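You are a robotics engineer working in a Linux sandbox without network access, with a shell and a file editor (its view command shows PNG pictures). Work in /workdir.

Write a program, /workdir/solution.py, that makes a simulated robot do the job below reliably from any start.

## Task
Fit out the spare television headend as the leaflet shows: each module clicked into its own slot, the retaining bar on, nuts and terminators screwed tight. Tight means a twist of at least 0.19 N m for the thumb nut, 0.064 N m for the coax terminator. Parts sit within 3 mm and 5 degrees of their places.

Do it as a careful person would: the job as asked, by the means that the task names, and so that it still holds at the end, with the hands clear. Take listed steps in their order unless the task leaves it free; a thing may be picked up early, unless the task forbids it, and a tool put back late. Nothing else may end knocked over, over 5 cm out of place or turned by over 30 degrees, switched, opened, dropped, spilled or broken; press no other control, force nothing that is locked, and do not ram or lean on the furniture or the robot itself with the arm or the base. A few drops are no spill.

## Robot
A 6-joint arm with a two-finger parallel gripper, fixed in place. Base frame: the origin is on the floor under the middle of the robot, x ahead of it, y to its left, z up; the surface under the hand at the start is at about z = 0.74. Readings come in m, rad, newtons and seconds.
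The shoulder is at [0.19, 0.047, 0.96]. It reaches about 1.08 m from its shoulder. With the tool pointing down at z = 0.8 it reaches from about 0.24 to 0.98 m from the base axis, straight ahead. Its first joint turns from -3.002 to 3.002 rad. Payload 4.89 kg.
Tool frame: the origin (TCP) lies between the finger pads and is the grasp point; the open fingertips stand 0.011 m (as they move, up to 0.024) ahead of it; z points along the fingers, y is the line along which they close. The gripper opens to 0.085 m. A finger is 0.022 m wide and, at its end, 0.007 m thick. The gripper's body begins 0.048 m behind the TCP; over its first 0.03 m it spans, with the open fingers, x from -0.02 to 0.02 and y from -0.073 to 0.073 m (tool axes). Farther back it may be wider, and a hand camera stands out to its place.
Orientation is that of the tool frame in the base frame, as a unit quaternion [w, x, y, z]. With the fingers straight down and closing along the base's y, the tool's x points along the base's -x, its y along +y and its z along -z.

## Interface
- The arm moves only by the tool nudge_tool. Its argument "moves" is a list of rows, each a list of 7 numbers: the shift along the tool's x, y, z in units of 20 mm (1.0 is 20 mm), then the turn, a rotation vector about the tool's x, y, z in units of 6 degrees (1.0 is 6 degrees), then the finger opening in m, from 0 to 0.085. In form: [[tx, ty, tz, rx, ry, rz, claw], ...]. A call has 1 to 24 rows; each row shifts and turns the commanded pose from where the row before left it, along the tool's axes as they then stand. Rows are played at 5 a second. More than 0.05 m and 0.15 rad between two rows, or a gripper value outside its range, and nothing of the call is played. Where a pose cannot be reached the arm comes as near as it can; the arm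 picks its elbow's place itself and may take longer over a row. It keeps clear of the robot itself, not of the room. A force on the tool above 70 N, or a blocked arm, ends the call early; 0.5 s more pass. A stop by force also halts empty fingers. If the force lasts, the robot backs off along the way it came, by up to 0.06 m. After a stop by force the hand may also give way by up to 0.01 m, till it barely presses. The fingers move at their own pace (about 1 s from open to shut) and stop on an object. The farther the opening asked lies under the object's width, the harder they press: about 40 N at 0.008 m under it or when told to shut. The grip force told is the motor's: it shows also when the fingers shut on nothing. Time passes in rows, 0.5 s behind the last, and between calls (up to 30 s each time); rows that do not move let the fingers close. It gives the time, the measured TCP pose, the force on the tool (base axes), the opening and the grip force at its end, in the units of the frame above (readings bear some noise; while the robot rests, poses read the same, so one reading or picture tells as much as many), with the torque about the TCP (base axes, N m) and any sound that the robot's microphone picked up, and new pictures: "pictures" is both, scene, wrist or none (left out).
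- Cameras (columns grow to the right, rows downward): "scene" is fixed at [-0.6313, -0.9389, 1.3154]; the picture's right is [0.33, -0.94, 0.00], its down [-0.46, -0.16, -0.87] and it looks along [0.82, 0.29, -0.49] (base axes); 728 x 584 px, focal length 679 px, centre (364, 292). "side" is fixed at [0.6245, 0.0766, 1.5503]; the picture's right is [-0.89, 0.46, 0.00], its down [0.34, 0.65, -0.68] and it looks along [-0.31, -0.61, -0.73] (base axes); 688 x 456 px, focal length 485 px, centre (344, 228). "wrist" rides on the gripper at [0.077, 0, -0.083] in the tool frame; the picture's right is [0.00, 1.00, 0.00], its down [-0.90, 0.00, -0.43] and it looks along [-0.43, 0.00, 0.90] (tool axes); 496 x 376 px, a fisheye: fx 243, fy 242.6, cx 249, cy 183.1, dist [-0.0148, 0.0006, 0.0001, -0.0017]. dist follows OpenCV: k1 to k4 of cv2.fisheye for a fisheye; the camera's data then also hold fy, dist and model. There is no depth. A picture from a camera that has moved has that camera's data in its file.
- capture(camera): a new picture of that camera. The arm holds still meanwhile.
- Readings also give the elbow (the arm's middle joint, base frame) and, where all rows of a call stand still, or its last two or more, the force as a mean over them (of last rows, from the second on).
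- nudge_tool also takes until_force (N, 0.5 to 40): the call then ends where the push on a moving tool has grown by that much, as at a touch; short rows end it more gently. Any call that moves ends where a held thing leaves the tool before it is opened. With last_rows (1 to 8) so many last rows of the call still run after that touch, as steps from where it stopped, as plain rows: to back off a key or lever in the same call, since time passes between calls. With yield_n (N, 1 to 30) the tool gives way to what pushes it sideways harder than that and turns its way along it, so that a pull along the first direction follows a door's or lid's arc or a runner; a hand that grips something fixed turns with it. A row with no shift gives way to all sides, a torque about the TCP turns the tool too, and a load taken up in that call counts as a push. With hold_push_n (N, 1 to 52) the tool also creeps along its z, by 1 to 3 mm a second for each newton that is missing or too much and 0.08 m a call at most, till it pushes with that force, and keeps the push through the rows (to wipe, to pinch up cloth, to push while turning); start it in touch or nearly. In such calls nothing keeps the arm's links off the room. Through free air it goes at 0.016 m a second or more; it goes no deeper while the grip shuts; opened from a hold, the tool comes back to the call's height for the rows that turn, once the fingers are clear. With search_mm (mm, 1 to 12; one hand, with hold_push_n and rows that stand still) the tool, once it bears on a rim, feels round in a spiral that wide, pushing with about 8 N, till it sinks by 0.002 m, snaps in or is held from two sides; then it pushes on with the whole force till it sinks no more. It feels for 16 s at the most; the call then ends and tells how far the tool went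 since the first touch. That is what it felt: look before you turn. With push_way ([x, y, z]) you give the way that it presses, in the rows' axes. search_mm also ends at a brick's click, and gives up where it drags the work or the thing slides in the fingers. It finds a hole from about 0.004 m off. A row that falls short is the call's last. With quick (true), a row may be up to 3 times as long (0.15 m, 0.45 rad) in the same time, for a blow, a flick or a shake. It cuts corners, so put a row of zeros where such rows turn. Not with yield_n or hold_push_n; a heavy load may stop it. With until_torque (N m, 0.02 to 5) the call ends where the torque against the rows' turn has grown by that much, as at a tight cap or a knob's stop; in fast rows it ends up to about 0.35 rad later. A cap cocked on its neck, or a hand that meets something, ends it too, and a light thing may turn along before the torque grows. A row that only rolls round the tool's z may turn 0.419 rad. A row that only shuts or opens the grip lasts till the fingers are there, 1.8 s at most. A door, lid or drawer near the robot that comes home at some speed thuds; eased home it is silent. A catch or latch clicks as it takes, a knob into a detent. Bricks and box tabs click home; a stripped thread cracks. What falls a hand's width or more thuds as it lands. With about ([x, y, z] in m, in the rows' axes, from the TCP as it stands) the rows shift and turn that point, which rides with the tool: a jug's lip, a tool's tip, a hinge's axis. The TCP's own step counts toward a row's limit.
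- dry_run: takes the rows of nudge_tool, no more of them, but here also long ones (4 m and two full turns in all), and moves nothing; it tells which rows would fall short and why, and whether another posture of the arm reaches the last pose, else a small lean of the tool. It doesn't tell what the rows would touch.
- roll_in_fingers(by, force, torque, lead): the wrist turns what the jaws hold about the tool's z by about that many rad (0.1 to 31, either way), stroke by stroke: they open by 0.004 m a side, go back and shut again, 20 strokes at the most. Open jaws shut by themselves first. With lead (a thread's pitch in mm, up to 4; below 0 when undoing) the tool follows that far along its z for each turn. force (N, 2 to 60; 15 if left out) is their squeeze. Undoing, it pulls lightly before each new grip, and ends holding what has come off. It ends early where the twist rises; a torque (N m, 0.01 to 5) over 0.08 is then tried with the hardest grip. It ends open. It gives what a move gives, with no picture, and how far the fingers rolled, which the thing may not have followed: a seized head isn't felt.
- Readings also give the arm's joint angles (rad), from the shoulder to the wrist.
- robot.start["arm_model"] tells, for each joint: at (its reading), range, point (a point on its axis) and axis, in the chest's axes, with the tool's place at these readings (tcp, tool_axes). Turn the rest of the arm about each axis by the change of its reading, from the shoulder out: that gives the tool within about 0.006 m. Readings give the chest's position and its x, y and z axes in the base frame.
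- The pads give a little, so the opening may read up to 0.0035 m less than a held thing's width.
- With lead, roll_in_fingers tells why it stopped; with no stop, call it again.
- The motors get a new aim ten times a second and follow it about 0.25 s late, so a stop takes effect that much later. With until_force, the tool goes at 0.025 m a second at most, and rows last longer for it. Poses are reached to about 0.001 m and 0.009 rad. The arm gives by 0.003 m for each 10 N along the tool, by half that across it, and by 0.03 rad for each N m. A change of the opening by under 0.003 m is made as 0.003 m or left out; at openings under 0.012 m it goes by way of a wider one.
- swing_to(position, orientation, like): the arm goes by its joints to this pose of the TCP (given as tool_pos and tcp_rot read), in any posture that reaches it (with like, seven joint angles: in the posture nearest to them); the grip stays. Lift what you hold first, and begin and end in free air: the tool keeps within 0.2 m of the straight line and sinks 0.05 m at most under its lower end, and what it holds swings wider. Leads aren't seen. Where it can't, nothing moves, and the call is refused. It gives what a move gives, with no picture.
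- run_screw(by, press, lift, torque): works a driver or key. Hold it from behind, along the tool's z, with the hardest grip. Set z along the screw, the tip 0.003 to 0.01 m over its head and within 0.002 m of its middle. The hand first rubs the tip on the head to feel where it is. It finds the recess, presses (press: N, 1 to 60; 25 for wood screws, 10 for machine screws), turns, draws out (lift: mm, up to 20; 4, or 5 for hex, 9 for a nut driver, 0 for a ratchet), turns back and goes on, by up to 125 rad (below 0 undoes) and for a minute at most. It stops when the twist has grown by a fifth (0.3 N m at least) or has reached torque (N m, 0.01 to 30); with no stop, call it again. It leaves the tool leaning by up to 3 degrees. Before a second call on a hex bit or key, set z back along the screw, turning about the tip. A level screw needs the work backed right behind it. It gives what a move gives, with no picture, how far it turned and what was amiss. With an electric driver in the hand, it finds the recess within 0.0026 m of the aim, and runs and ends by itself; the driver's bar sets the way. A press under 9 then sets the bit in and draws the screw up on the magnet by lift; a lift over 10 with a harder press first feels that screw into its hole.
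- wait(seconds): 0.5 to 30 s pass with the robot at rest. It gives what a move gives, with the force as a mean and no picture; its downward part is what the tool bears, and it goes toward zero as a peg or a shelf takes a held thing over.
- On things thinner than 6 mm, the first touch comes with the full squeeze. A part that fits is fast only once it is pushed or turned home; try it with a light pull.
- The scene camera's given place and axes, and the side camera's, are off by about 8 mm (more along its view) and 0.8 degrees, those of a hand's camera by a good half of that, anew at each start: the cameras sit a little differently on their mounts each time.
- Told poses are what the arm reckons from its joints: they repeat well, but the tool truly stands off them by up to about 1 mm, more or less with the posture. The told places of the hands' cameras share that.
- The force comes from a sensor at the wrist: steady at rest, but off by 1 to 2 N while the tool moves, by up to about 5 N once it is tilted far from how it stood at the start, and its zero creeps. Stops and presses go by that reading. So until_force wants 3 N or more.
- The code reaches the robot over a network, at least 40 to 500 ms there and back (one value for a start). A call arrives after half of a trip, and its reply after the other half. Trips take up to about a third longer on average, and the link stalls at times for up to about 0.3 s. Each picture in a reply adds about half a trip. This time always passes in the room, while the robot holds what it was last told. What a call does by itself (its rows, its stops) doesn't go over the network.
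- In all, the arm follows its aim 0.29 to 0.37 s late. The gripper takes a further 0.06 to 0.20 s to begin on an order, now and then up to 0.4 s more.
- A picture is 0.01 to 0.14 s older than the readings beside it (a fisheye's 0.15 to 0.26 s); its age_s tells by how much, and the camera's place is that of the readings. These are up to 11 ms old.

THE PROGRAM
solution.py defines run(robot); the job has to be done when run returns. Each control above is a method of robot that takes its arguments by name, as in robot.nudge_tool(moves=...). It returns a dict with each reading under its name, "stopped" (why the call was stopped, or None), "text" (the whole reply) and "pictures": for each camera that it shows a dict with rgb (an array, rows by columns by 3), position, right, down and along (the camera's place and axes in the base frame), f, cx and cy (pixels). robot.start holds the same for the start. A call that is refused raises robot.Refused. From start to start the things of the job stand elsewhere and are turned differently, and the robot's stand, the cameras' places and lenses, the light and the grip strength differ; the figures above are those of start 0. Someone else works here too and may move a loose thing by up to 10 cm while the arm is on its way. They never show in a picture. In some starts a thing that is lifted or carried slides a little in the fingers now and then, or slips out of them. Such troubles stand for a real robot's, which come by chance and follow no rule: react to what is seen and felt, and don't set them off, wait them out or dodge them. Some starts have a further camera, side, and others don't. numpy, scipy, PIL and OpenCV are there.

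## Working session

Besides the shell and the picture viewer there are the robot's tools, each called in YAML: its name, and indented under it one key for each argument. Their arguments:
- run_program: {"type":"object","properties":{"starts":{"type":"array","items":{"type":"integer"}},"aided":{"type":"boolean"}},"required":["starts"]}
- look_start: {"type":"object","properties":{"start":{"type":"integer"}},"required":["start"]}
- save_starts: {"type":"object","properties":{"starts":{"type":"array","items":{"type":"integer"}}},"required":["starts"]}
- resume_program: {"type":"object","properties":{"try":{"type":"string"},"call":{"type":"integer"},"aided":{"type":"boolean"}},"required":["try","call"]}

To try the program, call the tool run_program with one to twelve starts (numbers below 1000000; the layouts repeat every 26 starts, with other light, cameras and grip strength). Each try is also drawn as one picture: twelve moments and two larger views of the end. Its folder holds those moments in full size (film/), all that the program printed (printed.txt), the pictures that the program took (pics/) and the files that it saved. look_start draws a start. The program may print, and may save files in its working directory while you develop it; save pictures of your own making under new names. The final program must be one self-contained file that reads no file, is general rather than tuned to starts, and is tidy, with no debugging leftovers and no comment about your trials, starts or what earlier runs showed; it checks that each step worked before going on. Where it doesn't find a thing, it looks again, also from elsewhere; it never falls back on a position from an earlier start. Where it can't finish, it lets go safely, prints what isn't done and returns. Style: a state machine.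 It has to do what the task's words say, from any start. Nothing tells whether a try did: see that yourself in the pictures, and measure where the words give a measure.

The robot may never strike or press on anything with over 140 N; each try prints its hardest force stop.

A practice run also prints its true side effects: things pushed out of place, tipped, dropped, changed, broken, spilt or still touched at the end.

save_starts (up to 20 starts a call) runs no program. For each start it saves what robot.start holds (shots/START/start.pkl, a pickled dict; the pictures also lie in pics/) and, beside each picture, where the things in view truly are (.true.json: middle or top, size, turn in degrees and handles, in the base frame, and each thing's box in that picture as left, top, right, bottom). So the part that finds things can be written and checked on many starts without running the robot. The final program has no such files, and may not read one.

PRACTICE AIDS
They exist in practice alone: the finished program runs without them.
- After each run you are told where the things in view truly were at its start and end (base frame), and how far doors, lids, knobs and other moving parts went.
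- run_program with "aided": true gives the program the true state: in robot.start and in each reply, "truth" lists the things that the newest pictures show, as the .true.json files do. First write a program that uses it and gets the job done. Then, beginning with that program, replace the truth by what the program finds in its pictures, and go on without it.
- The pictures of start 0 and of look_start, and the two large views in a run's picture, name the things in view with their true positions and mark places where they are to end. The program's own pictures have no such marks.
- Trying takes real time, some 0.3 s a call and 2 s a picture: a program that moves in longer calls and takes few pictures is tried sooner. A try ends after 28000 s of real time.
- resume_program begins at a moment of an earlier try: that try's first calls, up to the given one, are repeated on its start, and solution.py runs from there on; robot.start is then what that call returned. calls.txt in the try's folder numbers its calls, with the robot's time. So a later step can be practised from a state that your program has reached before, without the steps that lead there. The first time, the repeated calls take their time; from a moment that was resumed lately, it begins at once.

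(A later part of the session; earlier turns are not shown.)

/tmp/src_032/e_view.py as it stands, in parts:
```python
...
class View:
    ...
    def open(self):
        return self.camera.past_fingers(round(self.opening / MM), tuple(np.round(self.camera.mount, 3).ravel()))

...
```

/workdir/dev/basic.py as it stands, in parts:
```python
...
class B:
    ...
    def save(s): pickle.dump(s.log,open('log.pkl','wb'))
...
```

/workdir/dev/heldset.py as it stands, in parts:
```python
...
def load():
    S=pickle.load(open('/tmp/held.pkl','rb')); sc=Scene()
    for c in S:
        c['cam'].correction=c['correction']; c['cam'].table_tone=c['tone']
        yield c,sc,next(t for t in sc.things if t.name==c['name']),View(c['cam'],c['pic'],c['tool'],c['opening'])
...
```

```bash
cd /workdir && cat src/d_space.py src/f2_kinds.py
```

```text
from c_models import *  # BUILD-DROP

# --------------------------------------------------------------------------------------------
# Keeping clear
# --------------------------------------------------------------------------------------------
PEDESTAL = Shape(box((-300, 170), 480, (0, 805)), cylinder(190, (800, 1040), (60, 0)))
FAR = 0.05  # room beyond this is not told apart


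class Solids:
    """Placed shapes, as boxes and cylinders to measure distances from."""

    def __init__(self, placed):
        prisms = [(prism, T @ prism.middle) for shape, T in placed for prism in shape.prisms]
        self.origin = np.array([T[:3, 3] for _, T in prisms])
        self.axes = np.array([T[:3, :3] for _, T in prisms])
        self.half = np.array([prism.half for prism, _ in prisms])
        self.rounding = np.array([prism.rounding for prism, _ in prisms])
        self.extent = np.einsum("nij,nj->ni", np.abs(self.axes), self.half)

    def room(self, balls):
        """The least distance from any of the balls (x, y, z, radius)."""
        points, radius = balls[:, :3], balls[:, 3:]
        low, high = (points - radius).min(axis=0) - FAR, (points + radius).max(axis=0) + FAR
        near = np.all((self.origin + self.extent > low) & (self.origin - self.extent < high), axis=1)
        if not near.any():
            return FAR
        out = np.abs((points - self.origin[near, None]) @ self.axes[near]) - self.half[near, None]
        rounding = self.rounding[near, None]

        def joined(a, b):
            return np.sqrt(np.maximum(a, 0) ** 2 + np.maximum(b, 0) ** 2) + np.minimum(np.maximum(a, b), 0)

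        distance = joined(joined(out[..., 0] + rounding, out[..., 1] + rounding) - rounding, out[..., 2])
        return min(FAR, (distance - radius.T).min())


def carried(T, balls):
    return np.column_stack([apply(T, balls[:, :3]), balls[:, 3]])


class Space:
    """The room that the table, the placed shapes and the robot itself leave to the arm."""

    def __init__(self, kinematics, table, placed):
        self.kin, self.table = kinematics, table
        self.doubt = 2 * MM  # how far the shapes may stand off their measured places
        self.solids = Solids(list(placed) + [(PEDESTAL, np.eye(4))])

    def room_of(self, balls):
        return min(self.solids.room(balls) - self.doubt, (balls[:, 2] - balls[:, 3]).min() - self.table)

    def arm_room(self, q):
        shoulder, elbow, wrist, tool = self.kin.links(q)
        upper = apply(shoulder, [(0, self.kin.offset, z) for z in np.linspace(0, self.kin.upper, 8)])
        fore = apply(elbow, [(0, 0.01, z) for z in np.linspace(0, self.kin.fore, 8)])
        joints = apply(wrist, [(0, self.kin.offset, 0), (self.kin.wrist, self.kin.offset, 0)])
        hand = apply(tool, [(0, 0, 0.0), (0, 0.045, -0.06), (0, -0.045, -0.06), (0.07, 0, -0.11), (0, 0, -0.15)])
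        apart = np.linalg.norm(hand[:, None] - np.vstack([upper, fore]), axis=2).min()
        balls = np.column_stack([np.vstack([fore[3:], joints]), np.full(7, 0.07)])
        return min(self.room_of(balls), apart - 0.095)

    def room(self, T, opening, load=None, q=None):
        """Room left to the hand, its load (balls in the tool frame) and the arm; below zero if there is none."""
        q = self.kin.solve(T) if q is None else q
        if q is None:
            return -1.0
        hand = Hand.at(opening).balls
        room = self.room_of(carried(T, hand if load is None else np.vstack([hand, load])))
        return room if room < -FAR else min(room, self.arm_room(q))

    def raised(self, T, rise):
        """Joint angles for the pose lifted by `rise`, drawn in toward the base where the reach needs it."""
        inward = -unit(np.r_[T[:2, 3] - self.kin.base[:2], 0])
        for pull in (0, 0.02, 0.05, 0.09, 0.14, -0.04, -0.08):
            q = self.kin.solve(shift(*(rise * UP + pull * inward)) @ T)
            if q is not None:
                return q
        return None

    def route(self, q_from, goal, opening, load, margin):
        """Joint waypoints of the lowest clear way to the goal, or None. A load is raised first, so that it may sag."""
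        sag = 0 if load is None else min(0.11, np.ptp(load[:, :3], axis=0).max())
        q_to, start = self.kin.solve(goal), self.kin.forward(q_from)
        if q_to is None or self.room(goal, opening, load, q_to) < -4 * MM:
            return None
        ends = [(T[:3, 3], self.room(T, opening, load, q)) for T, q in ((start, q_from), (goal, q_to))]
        slack = min(0, self.kin.slack(q_from)) - 0.02

        def need(point):
            """Near its ends the way may have as little room as they have."""
            needs = [(np.linalg.norm(point - end), room - 1.5 * MM) for end, room in ends]
            return min(margin, *[room if far < 0.12 else max(room, 0) + 0.2 * (far - 0.1) for far, room in needs])

        def clear(a, b):
            count = int(np.abs(b - a) @ (1.0, 0.9, 0.6, 0.35, 0.3, 0.2) / 0.015) + 1
            for i in sorted(range(count + 1), key=lambda i: (i % 4, i)):
                q = a + (b - a) * i / count
                T = self.kin.forward(q)
                if self.kin.slack(q) < slack or self.room(T, opening, load, q) < need(T[:3, 3]):
                    return False
            return True

        def over(q, T, room):
            rises = [(0, q)] + [(rise, self.raised(T, rise)) for rise in (0.025, 0.05, 0.08, 0.11, 0.15, 0.2, 0.27, 0.35)]
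            return [(rise, top, functools.cache(functools.partial(clear, q, top)))
                    for rise, top in rises if top is not None and (room > -4 * MM or rise > 0.06)]

        def across(a, b):
            """Straight on, or else round the robot's post."""
            if all(self.kin.slack(q) >= slack for q in np.linspace(a, b, 20)):
                return [a, b]
            behind, ahead = sorted((a, b), key=lambda q: q[0])
            return [a, np.r_[min(ahead[0], -1.75), behind[1:]], b]

        def squared(q):
            """With the hand square to its joint, its camera cannot meet the forearm, however it rolls."""
            return np.r_[q[:4], np.pi / 2, q[5]]

        pairs = itertools.product(over(q_from, start, ends[0][1]), over(q_to, goal, ends[1][1]))
        pairs = sorted(pairs, key=lambda pair: abs(pair[0][0] - sag) + pair[1][0])
        for detour, ((_, up, can_rise), (_, down, can_sink)) in itertools.product((False, True), pairs):
            way = [up, *across(squared(up), squared(down)), down] if detour else across(up, down)
            if can_rise() and can_sink() and all(map(clear, way, way[1:])):
                return [q_from, *way, q_to]
        return None
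from f1_edges import *  # BUILD-DROP


# --------------------------------------------------------------------------------------------
# Kinds of things: how they look, how they rest and how the hand may hold them
# --------------------------------------------------------------------------------------------
class Grasp:
    """A hold on a part: where the fingertips close (mm), along which line, and which way they point."""

    def __init__(self, tip, closing, pointing, width, gape, cost, final):
        self.width, self.gape, self.cost, self.final = width * MM, gape * MM, cost, final
        self.tool = frame(np.array(tip) * MM, closing, pointing) @ shift(z=-finger_reach(self.width))


class Kind:
    """`ups` are the ways that point up when it rests; `turns` leave it as it was, `twins` only nearly so."""

    def __init__(self, shape, colour, ups=(UP,), turns=(), twins=(), grasps=(), height=0.0):
        self.shape, self.colour, self.grasps, self.twins = shape, colour, grasps, twins
        self.turns, self.round = np.array([np.eye(4), *turns]), turns is SPINS
        self.rests = [self.resting(up) for up in ups]
        self.found_as = [shift(z=height) @ self.resting(UP)] * bool(height) + self.rests
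        self.girth = np.median(shape.high - shape.low)
        self.facets, self.creases, self.skin = shape.facets(140), shape.creases(110), shape.surface(0.012)
        margin = max(min(0.4 * self.girth, 0.01), 0.12 * self.girth)
        self.halo = Shape(*[box(*(2 * (prism.half + margin) / MM), at=prism.middle) for prism in shape.prisms]).facets(140)

    def resting(self, up):
        axis = np.cross(up, UP)
        T = pose(rotvec=unit(axis if axis.any() else (1, 0, 0)) * np.arccos(unit(up)[2])) @ shift(*-self.shape.centre)
        return shift(z=-apply(T, self.shape.corners)[:, 2].min()) @ T

    def settled(self, T, table):
        """The pose of rest that a measured pose stands for; None if it leans or lies on something else."""
        if self.round and abs(T[2, 2]) < 0.7:
            T = T @ rot_z(np.arctan2(T[2, 1], T[2, 0]))
        for rest in self.found_as:
            level = shift(*apply(T, self.shape.centre)[:2], table) @ rot_z(yaw_of(T @ inv(rest))) @ rest
            if self.differ(level, T) < 4.5 * MM:
                return level
        return None

    def differ(self, poses, T):
        """How far the corners move from each pose to another, turns that change nothing aside."""
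        marks = np.column_stack([self.shape.bounds * (UP if self.round else 1), np.ones(8)]).T
        turned = T @ self.turns[:1 if self.round else None] @ marks
        return np.linalg.norm(np.asarray(poses)[..., None, :, :] @ marks - turned, axis=-2).max(axis=-1).min(axis=-1)

    def unlike(self, poses, scores, count, apart):
        """The numbers of the best poses that lie well apart."""
        left, best = np.argsort(-scores), []
        while len(left) and len(best) < count:
            best.append(left[0])
            left = left[self.differ(poses[left], poses[left[0]]) > apart]
        return best

    def fit_for_seat(self, held):
        """A cap can only be screwed on if it is held on the tool's axis."""
        return not self.round or (-held[2, 2] > np.cos(7 * DEG) and np.linalg.norm(apply(held, self.shape.centre)[:2]) < 4 * MM)

    def flipped(self, T, turn):
        return T @ shift(*self.shape.centre) @ turn @ shift(*-self.shape.centre)


def slant(axis, degrees):
    """The way of fingers that point down the part's z, their hand leaning toward an axis."""
    return -np.cos(degrees * DEG) * UP - np.sin(degrees * DEG) * np.array(axis, float)


X, Y = np.eye(3)[:2]
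SPINS = [rot_z(k * 30 * DEG) for k in range(1, 12)]


def module_kind(thick, colour, height=0.0, plug=True):
    """A module is held by its handle, or, on its way to a better hold, by its body."""
    grasps = []
    for way in (-1, 1):
        grasps.append(Grasp((0, HANDLE_Y, 7), way * Y, -UP, 36, 54, 0, True))
        for side in (-1, 1):
            for lean in (20, 35, 45, 55, 70, 90):
                tip = (-side * min(3, thick / 2 - 9.5), HANDLE_Y, 13.5 if lean < 80 else 17.5)
                end_on = way == side  # the camera then has a poorer view of the module in the fingers
                grasps.append(Grasp(tip, way * Y, slant(side * X, lean), 36, 54, abs(lean - 45) / 60 + 0.1 + 0.3 * end_on, lean < 60))
            for lean in (-40, -20, 0, 20, 40):
                depth = side * max(thick / 2 - 20, 5 + 11 * np.sin(abs(lean) * DEG) - thick / 2)
                grasps.append(Grasp((depth, 0, -34 - lean / 4), way * Y, slant(side * X, 90 - lean), BODY, 85, abs(lean) / 60 + 0.3, False))
            for lean in (-55, -40, -20, 20, 30, 40):
                depth = side * max(thick / 2 - 20, 5 + 11 * np.sin(abs(lean) * DEG) - thick / 2)
                tip = (depth, -17 - 0.3 * max(lean, 0), (FLANGE - BODY) / 2)  # beside the handle
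                pointing = -side * np.cos(lean * DEG) * X - np.sin(lean * DEG) * Y
                grasps.append(Grasp(tip, way * UP, pointing, BODY + FLANGE, 85, abs(lean) / 60 + 0.8 + 0.2 * (lean > 0), False))
        for lean in (0, -20, 20, -40, 40):
            grasps.append(Grasp((0, HANDLE_Y, 11), way * X, slant(Y, lean), 12, 28, abs(lean) / 60 + 0.6, True))
    return Kind(module_shape(thick, plug), colour, [(1, 0, 0.012), (-1, 0, 0.012)], twins=[rot_z(np.pi)], grasps=grasps, height=height)


def bar_kind():
    grasps = [Grasp((x, 0, -3.5 + 11 * np.sin(abs(lean) * DEG)), Y, slant(X, lean), 15, 34, abs(lean) / 40 + abs(x + 55) / 100, abs(x) < 60)
              for x in (-135, -95, -55, 0, 55, 95, 135) for lean in (0, -15, 15, -30, 30)]
    return Kind(Shape(box(319, 15, BAR_HEIGHT)), "light", turns=[rot_z(np.pi), rot_x(np.pi), rot_y(np.pi)], grasps=grasps)


def cap_kind(shape, colour, ups):
    """A nut or a terminator: its thread opens at the origin, toward -z."""
    width, height = round(2 * shape.high[0] / MM), shape.high[2] / MM
    grasps = [Grasp((0, 0, 4.5), Y, -UP, width, width + 18, 0, True)]
    for way in (-1, 1):
        for lean in (15, 30, 45, 60, 75, 90, 105, 120, 135, 150, 165, 180):
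            low = 11 * np.sin(lean * DEG) + 2.5
            tip = (max(-4, 11 * abs(np.cos(lean * DEG)) + 2.5 - width / 2), 0, np.interp(lean, (89, 91), (low, height - low)))
            grasps.append(Grasp(tip, way * Y, slant(X, lean), width, width + 18, 0.2 + abs(lean % 90 - 45) / 200, False))
        for depth in (-3, 0, 3):
            grasps.append(Grasp((depth, 0, height / 2), way * UP, -X, height, height + 18, 0.6 + depth / 20, False))
    return Kind(shape, colour, ups, SPINS, [rot_x(np.pi)], grasps)
```

```bash
cd /workdir && sed -n 350,385p runs/032_start169/calls.txt | cut -c1-200; ls runs/032_start169/pics | sed -n 1,20p; ls runs/032_start169/pics | grep png | awk -F_ '{print $1}' | tr '\n' ' ' | cut -c1-1500
```

```text
350 1351.3 s roll_in_fingers
351 1352.4 s nudge_tool
352 1354.4 s nudge_tool
353 1360.4 s nudge_tool
354 1362.0 s nudge_tool
355 1362.1 s capture
356 1365.7 s nudge_tool
357 1370.5 s nudge_tool
358 1373.8 s nudge_tool
359 1379.5 s nudge_tool
360 1383.8 s nudge_tool
361 1389.1 s nudge_tool
362 1394.5 s nudge_tool
363 1399.9 s nudge_tool
364 1400.0 s capture
365 1401.3 s nudge_tool
366 1404.8 s nudge_tool
367 1406.3 s nudge_tool
368 1408.4 s nudge_tool
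369 1412.8 s nudge_tool
370 1414.3 s nudge_tool
371 1419.3 s nudge_tool
372 1421.1 s nudge_tool
373 1421.3 s capture
374 1424.6 s nudge_tool
375 1429.6 s nudge_tool
376 1435.7 s nudge_tool
377 1440.0 s nudge_tool
378 1443.4 s nudge_tool
379 1447.7 s nudge_tool
380 1451.1 s nudge_tool
381 1455.6 s nudge_tool
382 1459.8 s nudge_tool
383 1464.0 s nudge_tool
384 1473.7 s nudge_tool
385 1477.0 s nudge_tool
000_scene.json
000_scene.png
000_side.json
000_side.png
000_wrist.json
000_wrist.png
001_wrist.json
001_wrist.png
003_wrist.json
003_wrist.png
004_wrist.json
004_wrist.png
006_wrist.json
006_wrist.png
008_wrist.json
008_wrist.png
009_wrist.json
009_wrist.png
011_wrist.json
011_wrist.png
000 000 000 001 003 004 006 008 009 011 012 014 015 017 018 020 021 023 024 028 039 040 042 045 046 050 057 065 066 073 080 081 097 098 102 109 124 125 129 134 149 150 154 160 174 176 179 185 200 201 204 210 225 226 229 235 249 250 253 260 266 267 271 278 279 293 294 298 304 305 319 320 321 325 330 338 339 340 342 343 346 351 353 354 355 356 358 377 378 382 387 389 408 409 411 413 417 426 427 428 429 431 432 433 434 435 436 437 438 439 440 442 443 446 447 448 450 452 453 454 455 456 457 458 459 460 461 462 463 465 466 467 468 469 470 472 473 474 475 476 477 480 481 482 483 485 486 487 488 489 490 491 493 494 495 497 498 499 500 501 503 505 506 507 508 509 510 511 512 513 514 515 516 517 518 519 520 522 524 525 526 527 528 529 530 531 532 533 534 535 536 537 538 539 540 541 542 543 544 546 547 549 550 551 552 553 554 555 556 557 559 560 561 562 563 564 565 566 568 570 571 572 574 575 576 577 578 579 580 581 582 584 585 586 587 588 589 590 592 593 594 595 596 597 598 600 601 602 603 604 605 606 607 608 610 611 613 616 617 618 621 622 623 624 625 626 627 628 629 630 631 632 633 634 636 637 638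 640 641 643 645 646 647 650 651 652 653 654 655 656 657 658 659 660 661 662 663 664 665 666 668 669 671 673 674 675 677 679 680 681 682 683 684 685 686 687 688 689 690 691 692 693 694 695 696 697 698 700 701 702 705 706 707 710 711 712 713 714 715 716 717 718 719 720 721 722 723 724 725 726 728 730 732 733 734 735 736 737 738 739 740 741 742 743 744 745 746 747 748 749 750 751 753 756 757 
```

```bash
cd /workdir && python - <<'EOF'
import json, glob, numpy as np
from PIL import Image, ImageDraw
d='runs/032_start169/pics/'
nums=[408,409,411,413,417,426,427,428,429,431,432,433]
W=Image.new('RGB',(496*4,376*3))
for i,n in enumerate(nums):
    im=Image.open(d+'%03d_wrist.png'%n).convert('RGB')
    j=json.load(open(d+'%03d_wrist.json'%n))
    ImageDraw.Draw(im).text((5,5),str(n)+' '+str(np.round(j['position'],3)),fill=(255,255,0))
    W.paste(im,((i%4)*496,(i//4)*376))
W.resize((1488,846)).save('dev/a.png')
print(j.keys())
EOF
```

```text
dict_keys(['position', 'right', 'down', 'along', 'f', 'cx', 'cy', 'fy', 'dist', 'model', 'age_s'])
```

View /workdir/dev/a.png

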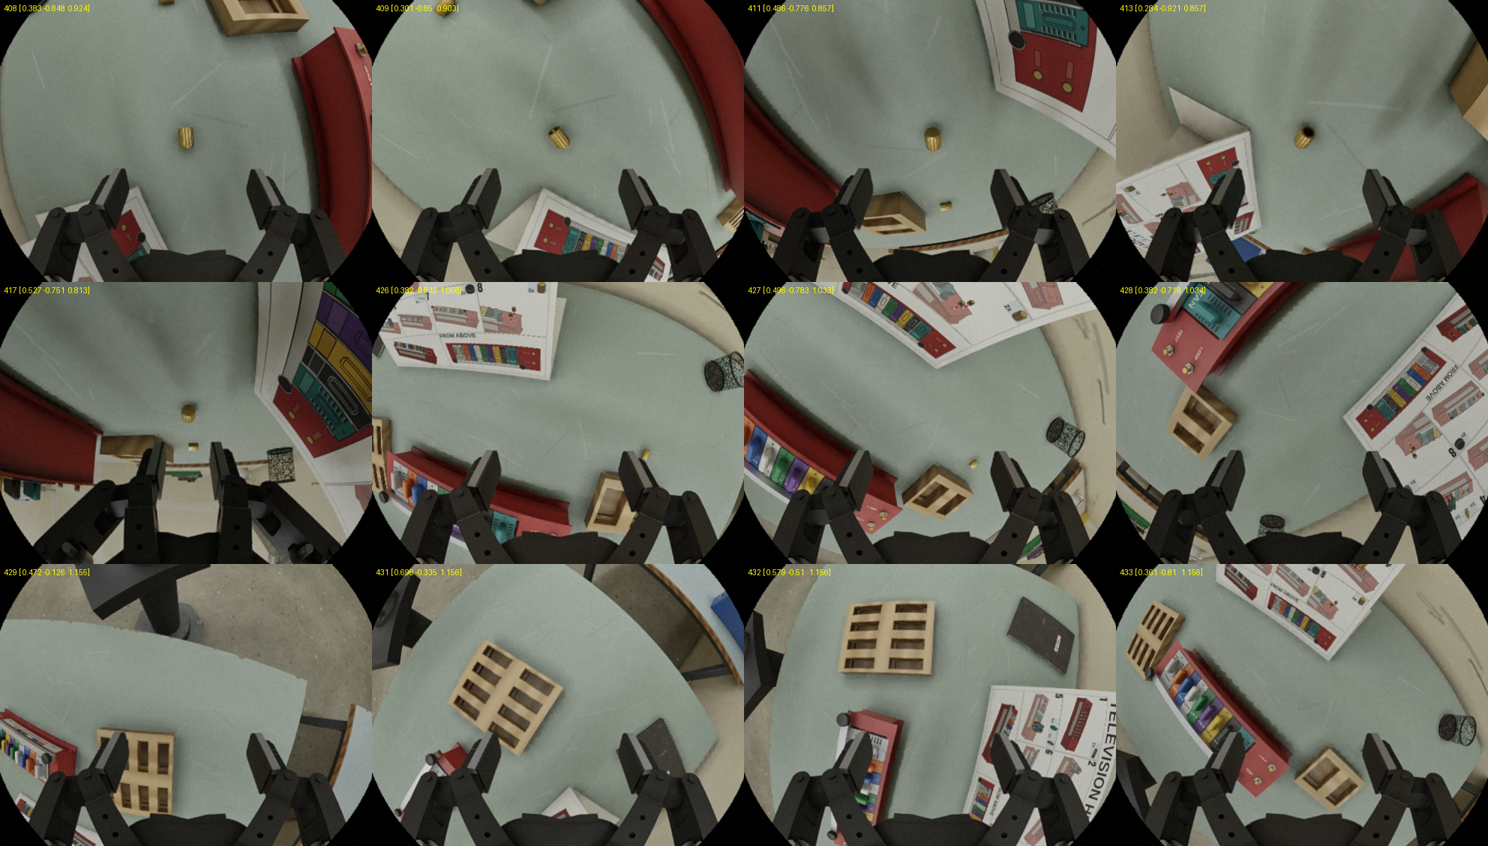

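```bash
cd /workdir && for d in runs/02[3-9]_* runs/03*; do f=$d/printed.txt; n=$(grep -c "slipped" $f); if [ "$n" != "0" ]; then echo "$d: $(grep -h "slipped" $f | grep -v '^!!\|!! ' | sed 's/: it slipped out of the fingers//' | tr '\n' ';' | cut -c1-150) => $(grep -h 'Not done\|fitted out' $f | tail -1 | cut -c1-80)"; fi; done; ls -d runs/02[3-9]_* runs/03* | wc -l
```

```text
runs/023_start102: blank filler; => The headend is fitted out.
runs/023_start104: blank filler; => The headend is fitted out.
runs/023_start105: front terminator; => The headend is fitted out.
runs/023_start108: left thumb nut; => The headend is fitted out.
runs/023_start109: fan module; => The headend is fitted out.
runs/023_start110: green card;rear terminator; => The headend is fitted out.
runs/023_start112: front terminator;rear terminator; => The headend is fitted out.
runs/023_start113: front terminator; => The headend is fitted out.
runs/025_start115: orange card;blank filler; => The headend is fitted out.
runs/025_start119: purple card;rear terminator; => The headend is fitted out.
runs/025_start120: front terminator;rear terminator; => The headend is fitted out.
runs/025_start124: left thumb nut;front terminator;front terminator; => The headend is fitted out.
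runs/025_start132: rear terminator; => The headend is fitted out.
runs/027_start126: power module;retaining bar;front terminator; => The headend is fitted out.
runs/027_start129: power module;fan module;retaining bar; => The headend is fitted out.
runs/027_start130: power module;fan module;fan module;fan module;fan module;fan module; => The headend is fitted out.
runs/027_start133: fan module;retaining bar;rear terminator; => The headend is fitted out.
runs/027_start145: rear terminator;rear terminator; => The headend is fitted out.
runs/029_start149: retaining bar;retaining bar; => Not done: power module, orange card, blue card, white card, green card, purple c
runs/030_start147: retaining bar; => Not done: power module, orange card, blue card, white card, green card, purple c
runs/031_start149: retaining bar; => Not done: power module, orange card, blue card, white card, green card, purple c
runs/031_start150: retaining bar; => Not done: power module, orange card, blue card, white card, green card, purple c
runs/032_start154: front terminator; => The headend is fitted out.
runs/032_start156: white card;white card;retaining bar; => The headend is fitted out.
runs/032_start157: fan module; => The headend is fitted out.
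runs/032_start160: fan module;front terminator; => The headend is fitted out.
runs/032_start162: blank filler; => The headend is fitted out.
runs/032_start169: front terminator; => Not done: front terminator, rear terminator
70
```

```bash
cd /workdir && cat src/f4_scene.py
```

```text
from f3_search import *  # BUILD-DROP


# --------------------------------------------------------------------------------------------
# What is known of the table and the things on it
# --------------------------------------------------------------------------------------------
class Thing:
    """A part has a `seat` in the chassis's frame; up to `proud` over that it is on its way in, and `hover` over it clear."""

    def __init__(self, name, kind, seat=None, proud=0.03, hover=0.117, thread=None):
        self.name, self.kind, self.shape = name, kind, kind.shape
        self.seat, self.proud, self.hover, self.thread = seat, proud, hover, thread
        self.is_module = seat is not None and len(kind.shape.grooves) > 0
        self.pose = None  # while it is unknown, or in the hand
        self.done = False
        self.setbacks = self.moves = 0
        self.failed = []  # the tool's poses in which it could not be picked up or put down

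    @property
    def centre(self):
        return apply(self.pose, self.shape.centre)


Thread = collections.namedtuple("Thread", "pitch torque top")  # mm, N m, and the height of the stud or port in mm


def parts_list():
    """The parts in the leaflet's order."""
    def at(x, y=0, z=PLATE):
        return shift(x * MM, y * MM, z * MM)

    def card(colour, x):
        return Thing(f"{colour} card", module_kind(22, "light" if colour == "white" else colour, (IN_POCKET - BODY - 8) * MM), at(x))

    nut = cap_kind(Shape(cylinder(25, (5, 17), bevel=0.7), cylinder(14, (0, 5.5))), "dark", [UP, -UP, X])
    terminator = cap_kind(Shape(cylinder(14.5, (0, 20), bevel=1.1)), "brass", [UP, -UP, X])
    return [Thing("power module", module_kind(44, "light"), at(-136)),
            card("orange", -99), card("blue", -73), card("white", -47), card("green", -21), card("purple", 5), card("yellow", 31),
            Thing("blank filler", module_kind(22, "dark", plug=False), at(57)),
            Thing("fan module", module_kind(34, "teal"), at(89)),
            Thing("retaining bar", bar_kind(), at(np.mean(STUDS), STUD_Y, WASHER_TOP + BAR_HEIGHT / 2), 0.007, 0.036),
            *[Thing(f"{side} thumb nut", nut, at(x, STUD_Y, WASHER_TOP + BAR_HEIGHT), 0.011, 0.022, Thread(1.0, 0.25, STUD_TOP))
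              for side, x in zip(("left", "right"), STUDS)],
            *[Thing(f"{side} terminator", terminator, at(PORT_X, y, 95), 0.011, 0.022, Thread(0.8, 0.09, PORT_TOP))
              for side, y in zip(("front", "rear"), PORTS)]]


Fit = collections.namedtuple("Fit", "merit pose")  # the merit runs from 0 to 1
SURE, FAIR = 0.72, 0.55
HOLE = 0.5  # the contrast, as a logarithm, that tells a hole from a closed face


def best_fit(*fits):
    return max(fits, key=lambda fit: fit.merit)


class Scene:
    def __init__(self):
        half_turn = [rot_z(np.pi)]
        self.table = 0.74
        self.chassis = Thing("chassis", Kind(chassis_shape(), "red frame", twins=half_turn))
        self.easel = Thing("leaflet", Kind(easel_shape(), "light"))
        self.card_stand = Thing("card stand", Kind(Shape(box(180, 220, (0, 36))), "wood", turns=half_turn))
        self.module_stand = Thing("module stand", Kind(Shape(box(131, 110, (0, 36))), "wood", turns=half_turn))
        self.holders = [self.chassis, self.card_stand, self.module_stand]
        self.parts = parts_list()
        self.bar = next(part for part in self.parts if part.name.endswith("bar"))
        self.things = [*self.holders, self.easel, *self.parts]
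        self.rim = np.zeros((0, 3))  # the lines that bound the table top
        self.floor = self.bare = None  # a grid over the table, and the distance of each of its points from clutter or an edge
        self.limits = [(Shape(box(3000, 3000, (0, 275))), shift(z=self.table))]  # what the arm stays out of, besides the things
        self.clutter = []
        self.rng = np.random.default_rng(0)

    def placed(self, *without):
        return [(thing.shape, thing.pose) for thing in self.things if thing.pose is not None and thing not in without]

    def space(self, kinematics, *without):
        clutter = [(shape, T) for shape, T in self.clutter
                   if all(part.pose is None or np.linalg.norm((part.centre - T[:3, 3])[:2]) > part.shape.radius + 0.03 for part in self.parts)]
        return Space(kinematics, self.table, self.placed(*without) + self.limits + clutter)

    def seat(self, part):
        return self.chassis.pose @ part.seat

    def put_chassis(self, T):
        self.chassis.pose = T
        for part in self.parts:
            if part.done:
                part.pose = self.seat(part)

    # ---- finding things ----

    def sighting(self, thing, view):
        """Yellow counts as alike to brass, and the leaflet, with its pictures of the parts, as alike to everything."""
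        others = [other for other in self.things if other is not thing and other.pose is not None]
        colours = thing.kind.colour, thing.kind.colour.replace("brass", "yellow")
        alike = [(other.shape, other.pose) for other in others if other.kind.colour in colours or other is self.easel]
        return Sighting(view, thing.kind.colour, self.placed(thing), alike)

    def views_of(self, thing, point, views, count=5):
        """The views that show the surroundings of a point best."""
        points = point + 0.5 * (thing.shape.bounds - thing.shape.centre) * (1, 1, 0)
        shown = [np.mean(view.sees(points) & (sight(view.eye, points, self.placed(thing), 0) > 0.95)) for view in views]
        worth = [share / (0.2 + np.linalg.norm(view.eye - point)) for share, view in zip(shown, views)]
        return [views[i] for i in np.argsort(worth)[::-1][:count] if shown[i] > 0.2]

    def sunk(self, thing, T, *without):
        """How deep a thing would reach into the table or into others."""
        points = apply(T, thing.kind.facets[0])
        room = Solids(self.placed(thing, *without) + [(PEDESTAL, np.eye(4))]).room(np.column_stack([points, 0 * points[:, 0]]))
        return -min(room, points[:, 2].min() - self.table)

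    def refine(self, thing, poses, sightings, spread=(4, 4, 0.4, 0.3, 0.3, 4), loyalty=0.0):
        """Fits the edges, from the likeliest of the poses and of their twins, which have to be better by `loyalty`."""
        if not sightings:
            return Fit(0.0, poses[0])
        kind, views, given = thing.kind, [s.view for s in sightings], len(poses)
        poses = np.array([*poses, *[kind.flipped(T, turn) for T in poses for turn in kind.twins if loyalty < 1]])
        handicap = loyalty * (np.arange(len(poses)) >= given)
        scores = rating(kind, sightings, poses) * (1 - 2 * handicap)
        fits = []
        for i in kind.unlike(poses, scores, 3, 0.1 * kind.girth):
            if scores[i] >= 0.8 * scores.max():
                T, support = fit_edges(thing.shape, poses[i], views, self.placed(thing), spread, reaches=(5, 3, 2, 1.5, 1.2))
                if thing.seat is not None and self.sunk(thing, T, *(self.holders if T[2, 2] > 0.7 else ())) > 4.5 * MM:
                    support /= 2
                fits.append(Fit(np.sqrt(support * likeness(kind, sightings, [T])[0]) - handicap[i], T))
        return best_fit(*fits)

    def patches(self, kind, sightings, floor, tossed, count):
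        """The likeliest patches of a kind's colour over a floor grid; for a `tossed` thing also on top of others."""
        heights = np.arange(0.008, 0.18, 0.012) if tossed else np.unique([round(apply(T, kind.shape.centre)[2], 3) for T in kind.found_as])
        on_table = np.all(floor[..., :2] @ self.rim[:, :2].T + self.rim[:, 2] < 0.04 - kind.girth / 2, axis=-1)
        return itertools.islice(patches_of_colour(kind, list(sightings), floor, heights, on_table), count)

    def likely_spots(self, part, views):
        """Places that deserve a closer look for a lost part."""
        sightings, spots = [self.sighting(part, view) for view in views], []
        for tossed in (False, True):
            for cloud, odds in self.patches(part.kind, sightings, self.floor, tossed, 5):
                if all(np.linalg.norm((odds @ cloud - spot)[:2]) > 0.1 for spot in spots):
                    spots.append(odds @ cloud)
                    yield spots[-1]

    def find(self, thing, views, floor, tossed=False):
        """The best fit of a thing to the patches of its colour."""
        kind, rng, centre = thing.kind, self.rng, thing.shape.centre
        sightings = {view: self.sighting(thing, view) for view in views}
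        best = Fit(0.0, None)
        for cloud, odds in self.patches(kind, sightings.values(), floor, tossed, 4):
            near = [sightings[view] for view in self.views_of(thing, odds @ cloud, views)]
            if len(near) < 2:
                continue
            count = 110 * int(kind.shape.radius / kind.girth + 3)
            centres = rng.choice(cloud, count, p=odds) + rng.normal(size=(count, 3)) * CELL / 2
            rests = np.array(kind.found_as)[rng.integers(len(kind.found_as), size=count)]
            seeds = nudged(rests, centre, centres * (1, 1, 0) + self.table * UP, rng.uniform(-np.pi, np.pi, (count, 1)) * UP)
            poses = climb(kind, near, seeds, SLIDING, rng)
            best = best_fit(best, self.refine(thing, poses, near))
            if best.merit < SURE and thing.seat is not None:
                turns = rng.normal(size=(count, 3)) * rng.random((count, 1)) ** 2
                tumbled = nudged(seeds, centre, centres - seeds[:, :3] @ np.r_[centre, 1], turns)
                propped = leaning(thing.shape, rng.choice(poses, 2 * count), self.table, rng)
                fit = self.refine(thing, climb(kind, near, np.vstack([poses, tumbled, propped]), TUMBLING, rng), near, (4, 4, 4, 5, 5, 5))
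                best = best_fit(best, Fit(fit.merit - 0.04, fit.pose))
            if best.merit > (FAIR if thing.seat is None else 0.65):
                break
        trace_fit("find", thing, best, views, self)  # BUILD-DROP
        return best

    def seek(self, thing, views, floor, least=FAIR, tossed=False):
        """Tells whether the thing was found, and notes its pose if so."""
        fit = self.find(thing, views, floor, tossed)
        if fit.merit > least:
            thing.pose = fit.pose
        return fit.merit > least

    def seek_near(self, part, views, spot):
        """The same for a part that was lost over a spot: it may have fallen into its seat."""
        if np.linalg.norm((self.seat(part)[:2, 3] - spot[:2])) < 0.04:
            seats = [shift(z=rise) @ self.seat(part) for rise in (0.002, 0.007)]
            fit = self.refine(part, seats, [self.sighting(part, view) for view in views], (1, 1, 3, 1, 1, 1))
            trace_fit("at seat", part, fit, views, self)  # BUILD-DROP
            if fit.merit > 0.6:
                part.pose = fit.pose
                return True
        return self.seek(part, views, grid(shift(*spot), 0.25, 0.25), tossed=True)

    def refresh(self, spot, views, without):
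        """Measures again the loose things around a spot, or all of them."""
        for thing in [self.card_stand, self.module_stand, *self.parts]:
            if thing is not without and thing.pose is not None and not thing.done:
                near = self.views_of(thing, thing.centre, views, 3)
                if len(near) > 1 and (spot is None or np.linalg.norm((thing.centre - spot)[:2]) < 0.12 + thing.shape.radius):
                    self.follow(thing, near)

    def is_placed(self, part):
        """Tells whether a part stands in its slot, on the studs or on its thread, home or not."""
        seat = self.seat(part)
        rise = np.clip((part.centre - apply(seat, part.shape.centre))[2], 0, part.proud)
        return part.kind.differ(shift(z=-rise) @ part.pose, seat) < 4.5 * MM

    def follow(self, thing, views):
        """Measures a thing where it was, or else seeks it near by. Tells whether it was found."""
        sightings = [self.sighting(thing, view) for view in views]
        if thing in self.holders:  # a pocket's edge may have been taken for the outer one
            fit = self.refine(thing, [thing.pose @ shift(x, y) for x, y in itertools.product((0, -0.012, 0.012), repeat=2)], sightings)
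        else:
            fit = self.refine(thing, [thing.pose], sightings, (4, 4, 1.5, 2, 2, 4), 0.06 * thing.is_module)
        trace_fit("follow", thing, fit, views, self)  # BUILD-DROP
        if fit.merit < SURE:
            reach = 0.12 + thing.shape.radius
            other = self.find(thing, views, grid(shift(*thing.centre[:2], self.table), reach, reach), tossed=thing.setbacks > 0)
            fit = best_fit(fit, Fit(other.merit - 0.03, other.pose))
        if fit.merit > FAIR:
            thing.pose = fit.pose
        return fit.merit > FAIR

    def in_stand(self, part):
        return part.name.endswith("card") and not part.done and part.pose is not None and part.pose[2, 2] > 0.9 and not self.is_placed(part)

    def find_cards(self, views):
        """Tells the cards in the stand's pockets apart by the colour of their tops. They all face one way."""
        cards = [part for part in self.parts if part.name.endswith("card") and part.pose is None]
        pockets = [self.card_stand.pose @ shift(x * MM, y * MM, IN_POCKET * MM) for x, y in POCKETS]
        top = np.array([(0, y, FLANGE) for y in (-40, -30, -20, 37)] + [(0, y, HANDLE_TOP) for y in (-3, 0, 3)]) * MM
        for card in cards:
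            shares = glow([Sighting(view, card.kind.colour) for view in views], np.array([apply(T, top) for T in pockets])).mean(axis=1)
            card.pose = pockets[shares.argmax()] if shares.max() > 0.3 else None
        sightings = {card: [self.sighting(card, view) for view in views] for card in cards if card.pose is not None}
        ways = [[self.refine(card, [card.pose @ rot_z(turn)], sightings[card], loyalty=1) for card in sightings] for turn in (0, np.pi)]
        note("  ways", [[round(float(fit.merit), 2) for fit in fits] for fits in ways])  # BUILD-DROP
        for card, fit in zip(sightings, max(ways, key=lambda fits: sum(fit.merit for fit in fits))):
            trace_fit("pocket", card, fit, views, self)  # BUILD-DROP
            card.pose = fit.pose if fit.merit > 0.45 else None
        self.follow(self.card_stand, views)

    def square_up(self, views, mount_spread=None):
        """Fits the chassis by the rim of its red, and tells its ends apart: the plate is closed at the end of the ports."""
        level = shift(*self.chassis.pose[:2, 3], self.table) @ rot_z(yaw_of(self.chassis.pose))
        T, _ = fit_edges(self.chassis.shape, level, views, [], (20, 20, 0.01, 0.01, 0.01, 5), reaches=(25, 16, 10, 6, 4),
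                         mount_spread=mount_spread, edges=red_rim)
        plate = np.array([(x, y, PLATE) for x in (115, 122, 129) for y in (-20, 0, 20)]) * MM
        sightings = [Sighting(view, "red") for view in views]
        self.put_chassis(max(T, T @ rot_z(np.pi), key=lambda T: glow(sightings, apply(T, plate)).mean()))

    def calibrate(self, views, height_spread):
        """Fits the chassis, the table's height and the camera's seat on the hand together. Tells whether that worked."""
        chassis = self.chassis
        level = shift(z=self.table - chassis.pose[2, 3]) @ chassis.pose
        T, support = fit_edges(chassis.shape, level, views, [], (10, 10, height_spread, 0.01, 0.01, 3),
                               reaches=(5, 4, 3, 3, 2, 2, 1.5, 1.2), mount_spread=(4, 4, 4, 1, 1, 1))
        trace_fit("calibrate", chassis, Fit(support, T), views, self)  # BUILD-DROP
        if support > 0.66:
            self.put_chassis(T)
            self.table = T[2, 3]
        else:
            views[0].camera.correction = np.eye(4)
        return support > 0.66

    def sight_chassis(self, view, load):
        """The chassis's pose as one close view shows it, past the placed shapes of the load; None if it is not there."""
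        chassis, others = self.chassis, self.placed(self.chassis) + load
        if len(outline_in(view, chassis.shape, chassis.pose, others)[0]) < 60:
            return chassis.pose
        T, support = fit_edges(chassis.shape, chassis.pose, [view], others, (1, 1, 0.1, 0.01, 0.01, 0.3), reaches=(4, 3, 2, 1.5, 1.2))
        trace_fit("sight", chassis, Fit(support, T), [view], self)  # BUILD-DROP
        return T if support > 0.55 and chassis.kind.differ(T, chassis.pose) < 3 * MM else None

    def polish(self, part, views):
        """Fits a part's pose once more; one that rests may only slide and turn on its support."""
        level = part.kind.settled(part.pose, self.table)
        T, spread = (part.pose, (2, 2, 1, 1, 1, 2)) if level is None else (level, (2, 2, 0.02, 0.02, 0.02, 2))
        part.pose = fit_edges(part.shape, T, views, self.placed(part), spread, reaches=(2.5, 2, 1.5, 1.2))[0]
        trace_fit("polish" if level is None else "level", part, Fit(1, part.pose), views, self)  # BUILD-DROP

    def confirm(self, part, view):
        """Tells whether one view shows the part where it is thought to be, or else hides that place."""
        if len(outline_in(view, part.shape, part.pose, self.placed(part))[0]) < 15:
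            return True
        T, support = fit_edges(part.shape, part.pose, [view], self.placed(part), (2, 2, 0.5, 0.5, 0.5, 2), reaches=(5, 3, 2, 1.5))
        fit = Fit(np.sqrt(support * likeness(part.kind, [self.sighting(part, view)], [T])[0]), T)
        trace_fit("confirm", part, fit, [view], self)  # BUILD-DROP
        return fit.merit > 0.45 and part.kind.differ(T, part.pose) < 6 * MM

    def hole_contrast(self, part, T, views):
        """How much darker than its rim a hole at the origin of T looks, from -z; None if no view shows it."""
        angles = np.arange(12) * 30 * DEG
        ring = np.column_stack([np.cos(angles), np.sin(angles), 0 * angles])
        hole, rim = apply(T, MM * ring), apply(T, ring * 5.8 * MM)
        contrasts = []
        for view in views:
            if -T[:3, 2] @ unit(view.eye - T[:3, 3]) > 0.45 and view.sees(rim).all() and sight(view.eye, hole, self.placed(part), 0).min() > 0.98:
                bright = np.log(sample(view.picture, view.project(np.array([rim, hole]))) + 6.0).mean(axis=-1)
                contrasts.append(np.median(bright[0]) - np.median(bright[1]))
        return np.mean(contrasts) if contrasts else None

    def align(self, bar, views):
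        """Shifts the bar along itself until its holes lie on the dark spots of the pictures. Tells whether its top shows holes."""
        top = bar.pose @ rot_x(np.pi * (bar.pose[2, 2] > 0)) @ shift(z=-BAR_HEIGHT / 2 * MM)
        slides = np.arange(-25, 25.1, 0.5) * MM
        dark = np.sum([[max((self.hole_contrast(bar, top @ shift(slide + end * np.ptp(STUDS) / 2 * MM), views) or 0) - HOLE, 0)
                        for slide in slides] for end in (-1, 1)], axis=0)
        note(f"  holes {dark.max():.2f} {np.average(slides, weights=dark + 1e-9) * 1e3:.1f}")  # BUILD-DROP
        if dark.max() < 0.2:
            return False
        bar.pose = bar.pose @ shift(np.average(slides, weights=dark * (abs(slides - slides[dark.argmax()]) < 5 * MM)))
        return True

    def orient(self, cap, views):
        """Tells the open end of a nut or terminator by its dark hole. Tells whether either end was seen."""
        flipped = cap.kind.flipped(cap.pose, cap.kind.twins[0])
        here, there = self.hole_contrast(cap, cap.pose, views), self.hole_contrast(cap, flipped, views)
        note(f"  hole {here} {there}")  # BUILD-DROP
        if (HOLE if here is None else here) < (HOLE if there is None else there):
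            cap.pose = flipped
        return here is not None or there is not None

    def in_fingers(self, part, view, expected):
        """The pose of a held part in the tool's frame, measured in one view; it may have slid and swung between the pads."""
        kind, pads = part.kind, view.tool @ shift(z=finger_reach(view.opening) - 0.01)
        start = inv(pads) @ view.tool @ expected
        swings = [0] + [way * angle for angle in (3, 6, 9, 12, 16, 20, 25, 30, 35, 40, 46, 52, 60, 70) for way in (-1, 1)]
        slips = np.array(list(itertools.product(swings, (0, -3, 3, -6, 6, -9, 9), (0, -3, 3, 6, 9))))
        seeds = np.array([pads @ pose((x * MM, 0, z * MM), (0, swing * DEG, 0)) @ start for swing, x, z in slips])
        odds = 1 - 0.003 * np.abs(slips[:, 0]) - 0.008 * np.hypot(slips[:, 1], slips[:, 2])
        scores = odds * rating(kind, [Sighting(view, kind.colour)], seeds)
        fits = []
        for i in [0, *kind.unlike(seeds, scores, 10, 4 * MM)]:
            T, support = fit_edges(part.shape, seeds[i], [view], [], (2, 1, 2, 0.3, 2, 0.3), view.tool, reaches=(5, 3, 2, 1.5))
            slide, swing = gap(inv(pads) @ T @ inv(start), np.eye(4))
            odds = np.exp((0.4 if kind.round else 0.08) * (i == 0) - 20 * slide - 0.06 * swing)
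            extent = len(np.unique(outline_in(view, part.shape, T, [])[1] // 8, axis=0))
            fits.append((support * odds * extent ** 0.25, Fit(support, T)))
        fit = max(fits, key=lambda pair: pair[0])[1]
        trace_fit("held", part, fit, [view], self, expected=view.tool @ expected)  # BUILD-DROP
        return inv(view.tool) @ fit.pose if fit.merit > 0.35 else expected

    # ---- the table top ----

    def map_table(self, views):
        """Finds the table's far edge and the leaflet, by where the table shows bare."""
        plane = self.chassis.pose
        self.floor = grid(plane, 0.85, 0.6)
        shown = [sample(view.shows("table") * view.open, view.project(self.floor)) for view in views]
        bare = cv2.morphologyEx(np.uint8(np.max(shown, axis=0) > 0.6), cv2.MORPH_OPEN, np.ones((3, 3), np.uint8))
        _, labels, sizes, _ = cv2.connectedComponentsWithStats(bare)
        top = np.argwhere(labels == 1 + sizes[1:, cv2.CC_STAT_AREA].argmax())[:, ::-1].astype(np.int32)
        self.top = cv2.fillConvexPoly(np.zeros_like(bare), cv2.convexHull(top), 1) > 0
        self.rim = ConvexHull(self.floor[self.top][:, :2]).equations
        far = apply(inv(plane), self.floor[self.top])[:, 1].max() / MM
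        self.limits = [(Shape(box(4000, (far, far + 900), (0, 1500))), plane), (Shape(box(3000, 3000, (0, 125))), plane)]

        half = self.easel.shape.high[0]
        inner = [(x, y, 0) for x in np.linspace(-1, 1, 15) * (half - 0.008) for y in (0.008, 0.03, 0.08)]
        outer = [(x, y, 0) for x in np.linspace(-half, half, 15) for y in (-0.008, -0.03)]
        outer += [(side * (half + x), y, 0) for side in (-1, 1) for x in (0.008, 0.03) for y in (0.01, 0.04, 0.07)]
        blurred = cv2.GaussianBlur(np.float32(bare), (0, 0), 1)
        free = self.top & (abs(apply(inv(plane), self.floor)[..., 1]) > 0.12)  # the chassis leaves much the same mark
        best = Fit(0.0, None)
        for turn in np.arange(-60, 61, 2) * DEG:
            kernel = np.zeros((121, 121), np.float32)
            for points, sign in ((inner, -1), (outer, 1)):
                x, y, _ = np.round(apply(rot_z(turn), points) / CELL).astype(int).T + 60
                kernel[y, x] = sign / len(points)
            match = cv2.filter2D(blurred, -1, kernel, borderType=cv2.BORDER_CONSTANT) * free
            peak = np.unravel_index(match.argmax(), match.shape)
            best = best_fit(best, Fit(match[peak], shift(*self.floor[peak]) @ rot_z(yaw_of(plane) + turn)))
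        trace_fit("footprint", self.easel, best, views, self)  # BUILD-DROP
        if best.merit > FAIR:
            self.easel.pose = fit_edges(self.easel.shape, best.pose, views, self.placed(self.easel), (4, 4, 0.4, 0.1, 0.1, 1))[0]

    def map_clutter(self, views):
        """Marks what stands on the table besides the known things."""
        sightings = [Sighting(view, "table", self.placed()) for view in views]
        seen, bare = np.sum([s.at(apply(s.back, self.floor + 2 * MM * UP)) for s in sightings], axis=0)
        clutter = cv2.morphologyEx(np.uint8((seen > 0.5) & (bare < 0.3) & self.top), cv2.MORPH_OPEN, np.ones((5, 5), np.uint8))
        self.bare = CELL * cv2.distanceTransform(np.uint8(self.top & (clutter == 0)), cv2.DIST_L2, 3)
        self.limits, self.clutter = self.limits[:1], []
        for outline in cv2.findContours(clutter, cv2.RETR_EXTERNAL, cv2.CHAIN_APPROX_SIMPLE)[0]:
            middle, size, angle = cv2.minAreaRect(self.floor[outline[:, 0, 1], outline[:, 0, 0], :2].astype(np.float32))
            if min(size) > 0.035:
                self.clutter.append((Shape(box(size[0] / MM + 10, size[1] / MM + 10, (0, 130))), shift(*middle, self.table) @ rot_z(angle * DEG)))
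```

```bash
cd /workdir && cat src/tracing.py && cat dev/b.sh && ls runs/025_start124 && grep -n -B8 -A14 "!! front terminator: it slipped" runs/025_start124/printed.txt | cut -c1-220 | head -70
```

```text
"""development only: logs calls, pictures and fits"""
import pickle, numpy as np, time, cv2
from a_geom import *
np.set_printoptions(suppress=True,linewidth=200,precision=4)
class LOG:
    f=None; p=None; views=0; calls=0; on=True; truth=None; t0=time.time()
def note(*a):
    if LOG.on=='print': print(*a); return
    if not LOG.on: return
    if LOG.f is None: LOG.f=open('notes.txt','w')
    print(*a,file=LOG.f,flush=True)
def dump(**k):
    if LOG.on is not True: return
    if LOG.p is None: LOG.p=open('log.pkl','wb')
    pickle.dump(k,LOG.p); LOG.p.flush()
KNOWN={'stopped','text','time','tool_pos','tcp_rot','contact_force','moment','opening','grip_force','joint angles','elbow','chest position','chest axes','pictures','truth','mean force','arm_model'}
def trace_call(arm,n,opt):
    l=arm.reply; LOG.calls+=1
    d=(arm.tool[:3,3]-arm.aim[:3,3])*1e3; r=rotvec_of(arm.tool@inv(arm.aim))*1e3
    ex={k.replace('the tool went since the first touch','went'):v for k,v in l.items() if k not in KNOWN and not k.startswith(('joints allow','stopped in'))}
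    o={k:v for k,v in opt.items() if k not in('pictures','push_way')}
    J=lambda a:str(a.tolist()).replace(' ','')
    note(f"   c{LOG.calls} t{l['time']} n{n} p{J((arm.tool[:3,3]*1e3).round(1))} d{J(d.round(1))} r{J(r.round(0).astype(int))} F{J(arm.force.round(1))} o{l['opening']}",o or '',(l['stopped'] or '')[:130],ex or '')
def trace_state(job,state):
    note(f"> {state.__name__} {job.part.name if job.part else ''} t{job.arm.reply['time']:.0f} w{time.time()-LOG.t0:.0f}")
def trace_trouble(e):
    if type(e).__name__ not in ('Setback','Dropped'):
        import traceback; print('BUG',traceback.format_exc()[-700:]); note('!! BUG',traceback.format_exc())
def trace_view(arm,view,pic):
    view.id=LOG.views; LOG.views+=1; LOG.truth=arm.reply.get('truth') or LOG.truth
    dump(kind='view',id=view.id,pic={k:(cv2.imencode('.png',v)[1] if k=='rgb' else v) for k,v in pic.items()},tool=arm.tool,opening=arm.opening,call=LOG.calls,truth=LOG.truth,t=arm.reply['time'])
    note(f'   view {view.id}')
TRUE={'card':'channel card','nut':'thumb nut','terminator':'coax terminator','chassis':'headend chassis'}
def trace_fit(how,thing,fit,views,scene,expected=None):
    msg=''
    if fit.pose is not None:
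        c=apply(fit.pose,thing.shape.centre)
        if scene.chassis.pose is not None: msg+=f' at{(apply(inv(scene.chassis.pose),c)*1e3).round().astype(int).tolist()} tilt{np.arccos(np.clip(fit.pose[2,2],-1,1))/DEG:.0f}'.replace(', ',',')
        if expected is not None:
            D=inv(views[0].tool)@fit.pose@inv(expected)@views[0].tool; msg+=f' slid{(D[:3,3]*1e3).round(1).tolist()}{(rotvec_of(D)/DEG).round(1).tolist()}'.replace(', ',',')
        elif thing.pose is not None: msg+=f' moved {thing.kind.differ(fit.pose,thing.pose)*1e3:.1f}'
        n=TRUE.get(thing.name.split()[-1],thing.name); ts=[np.array(t['centre'])-c for t in LOG.truth or [] if t['name']==n]
        if ts: msg+=f' TRUE{(min(ts,key=np.linalg.norm)*1e3).round(1).tolist()}'.replace(', ',',')
    note(f'  {how} {thing.name} {fit.merit:.2f}{msg} cpu{time.process_time():.0f}')
    dump(kind='fit',how=how,name=thing.name,merit=fit.merit,pose=fit.pose,expected=expected,views=[v.id for v in views],poses={t.name:t.pose for t in scene.things},table=scene.table,correction=views[0].camera.correction if views else None,tone=views[0].camera.table_tone if views else None,call=LOG.calls)
#!/bin/bash
# b.sh run from-pattern lines : brief notes
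grep -v '^   view' /workdir/runs/$1/notes.txt | grep -Ev "^   c[0-9]+ .* o[0-9.]+ *$" | sed -n "/$2/,\$p" | grep -Ev "^> (plan|approach|grasp|lift|carry|choose|back_off|plan_again|tick_off) " | sed "s/ cpu.*//; s/stopped in row [0-9]*: \(.\{22\}\)[^{]*/STOP \1/; s/ w[0-9]*\$//; s/ t[0-9.]* n[0-9]* / /; s/ r\[[-0-9,]*\]//; s/'until_force': /uf/; s/{'roll'.*)}/ROLL/; s/the force on the tool //" | head -${3:-50} | cut -c1-${W:-170}
calls.txt
film
film.png
log.pkl
notes.txt
pics
printed.txt
solution.py
```

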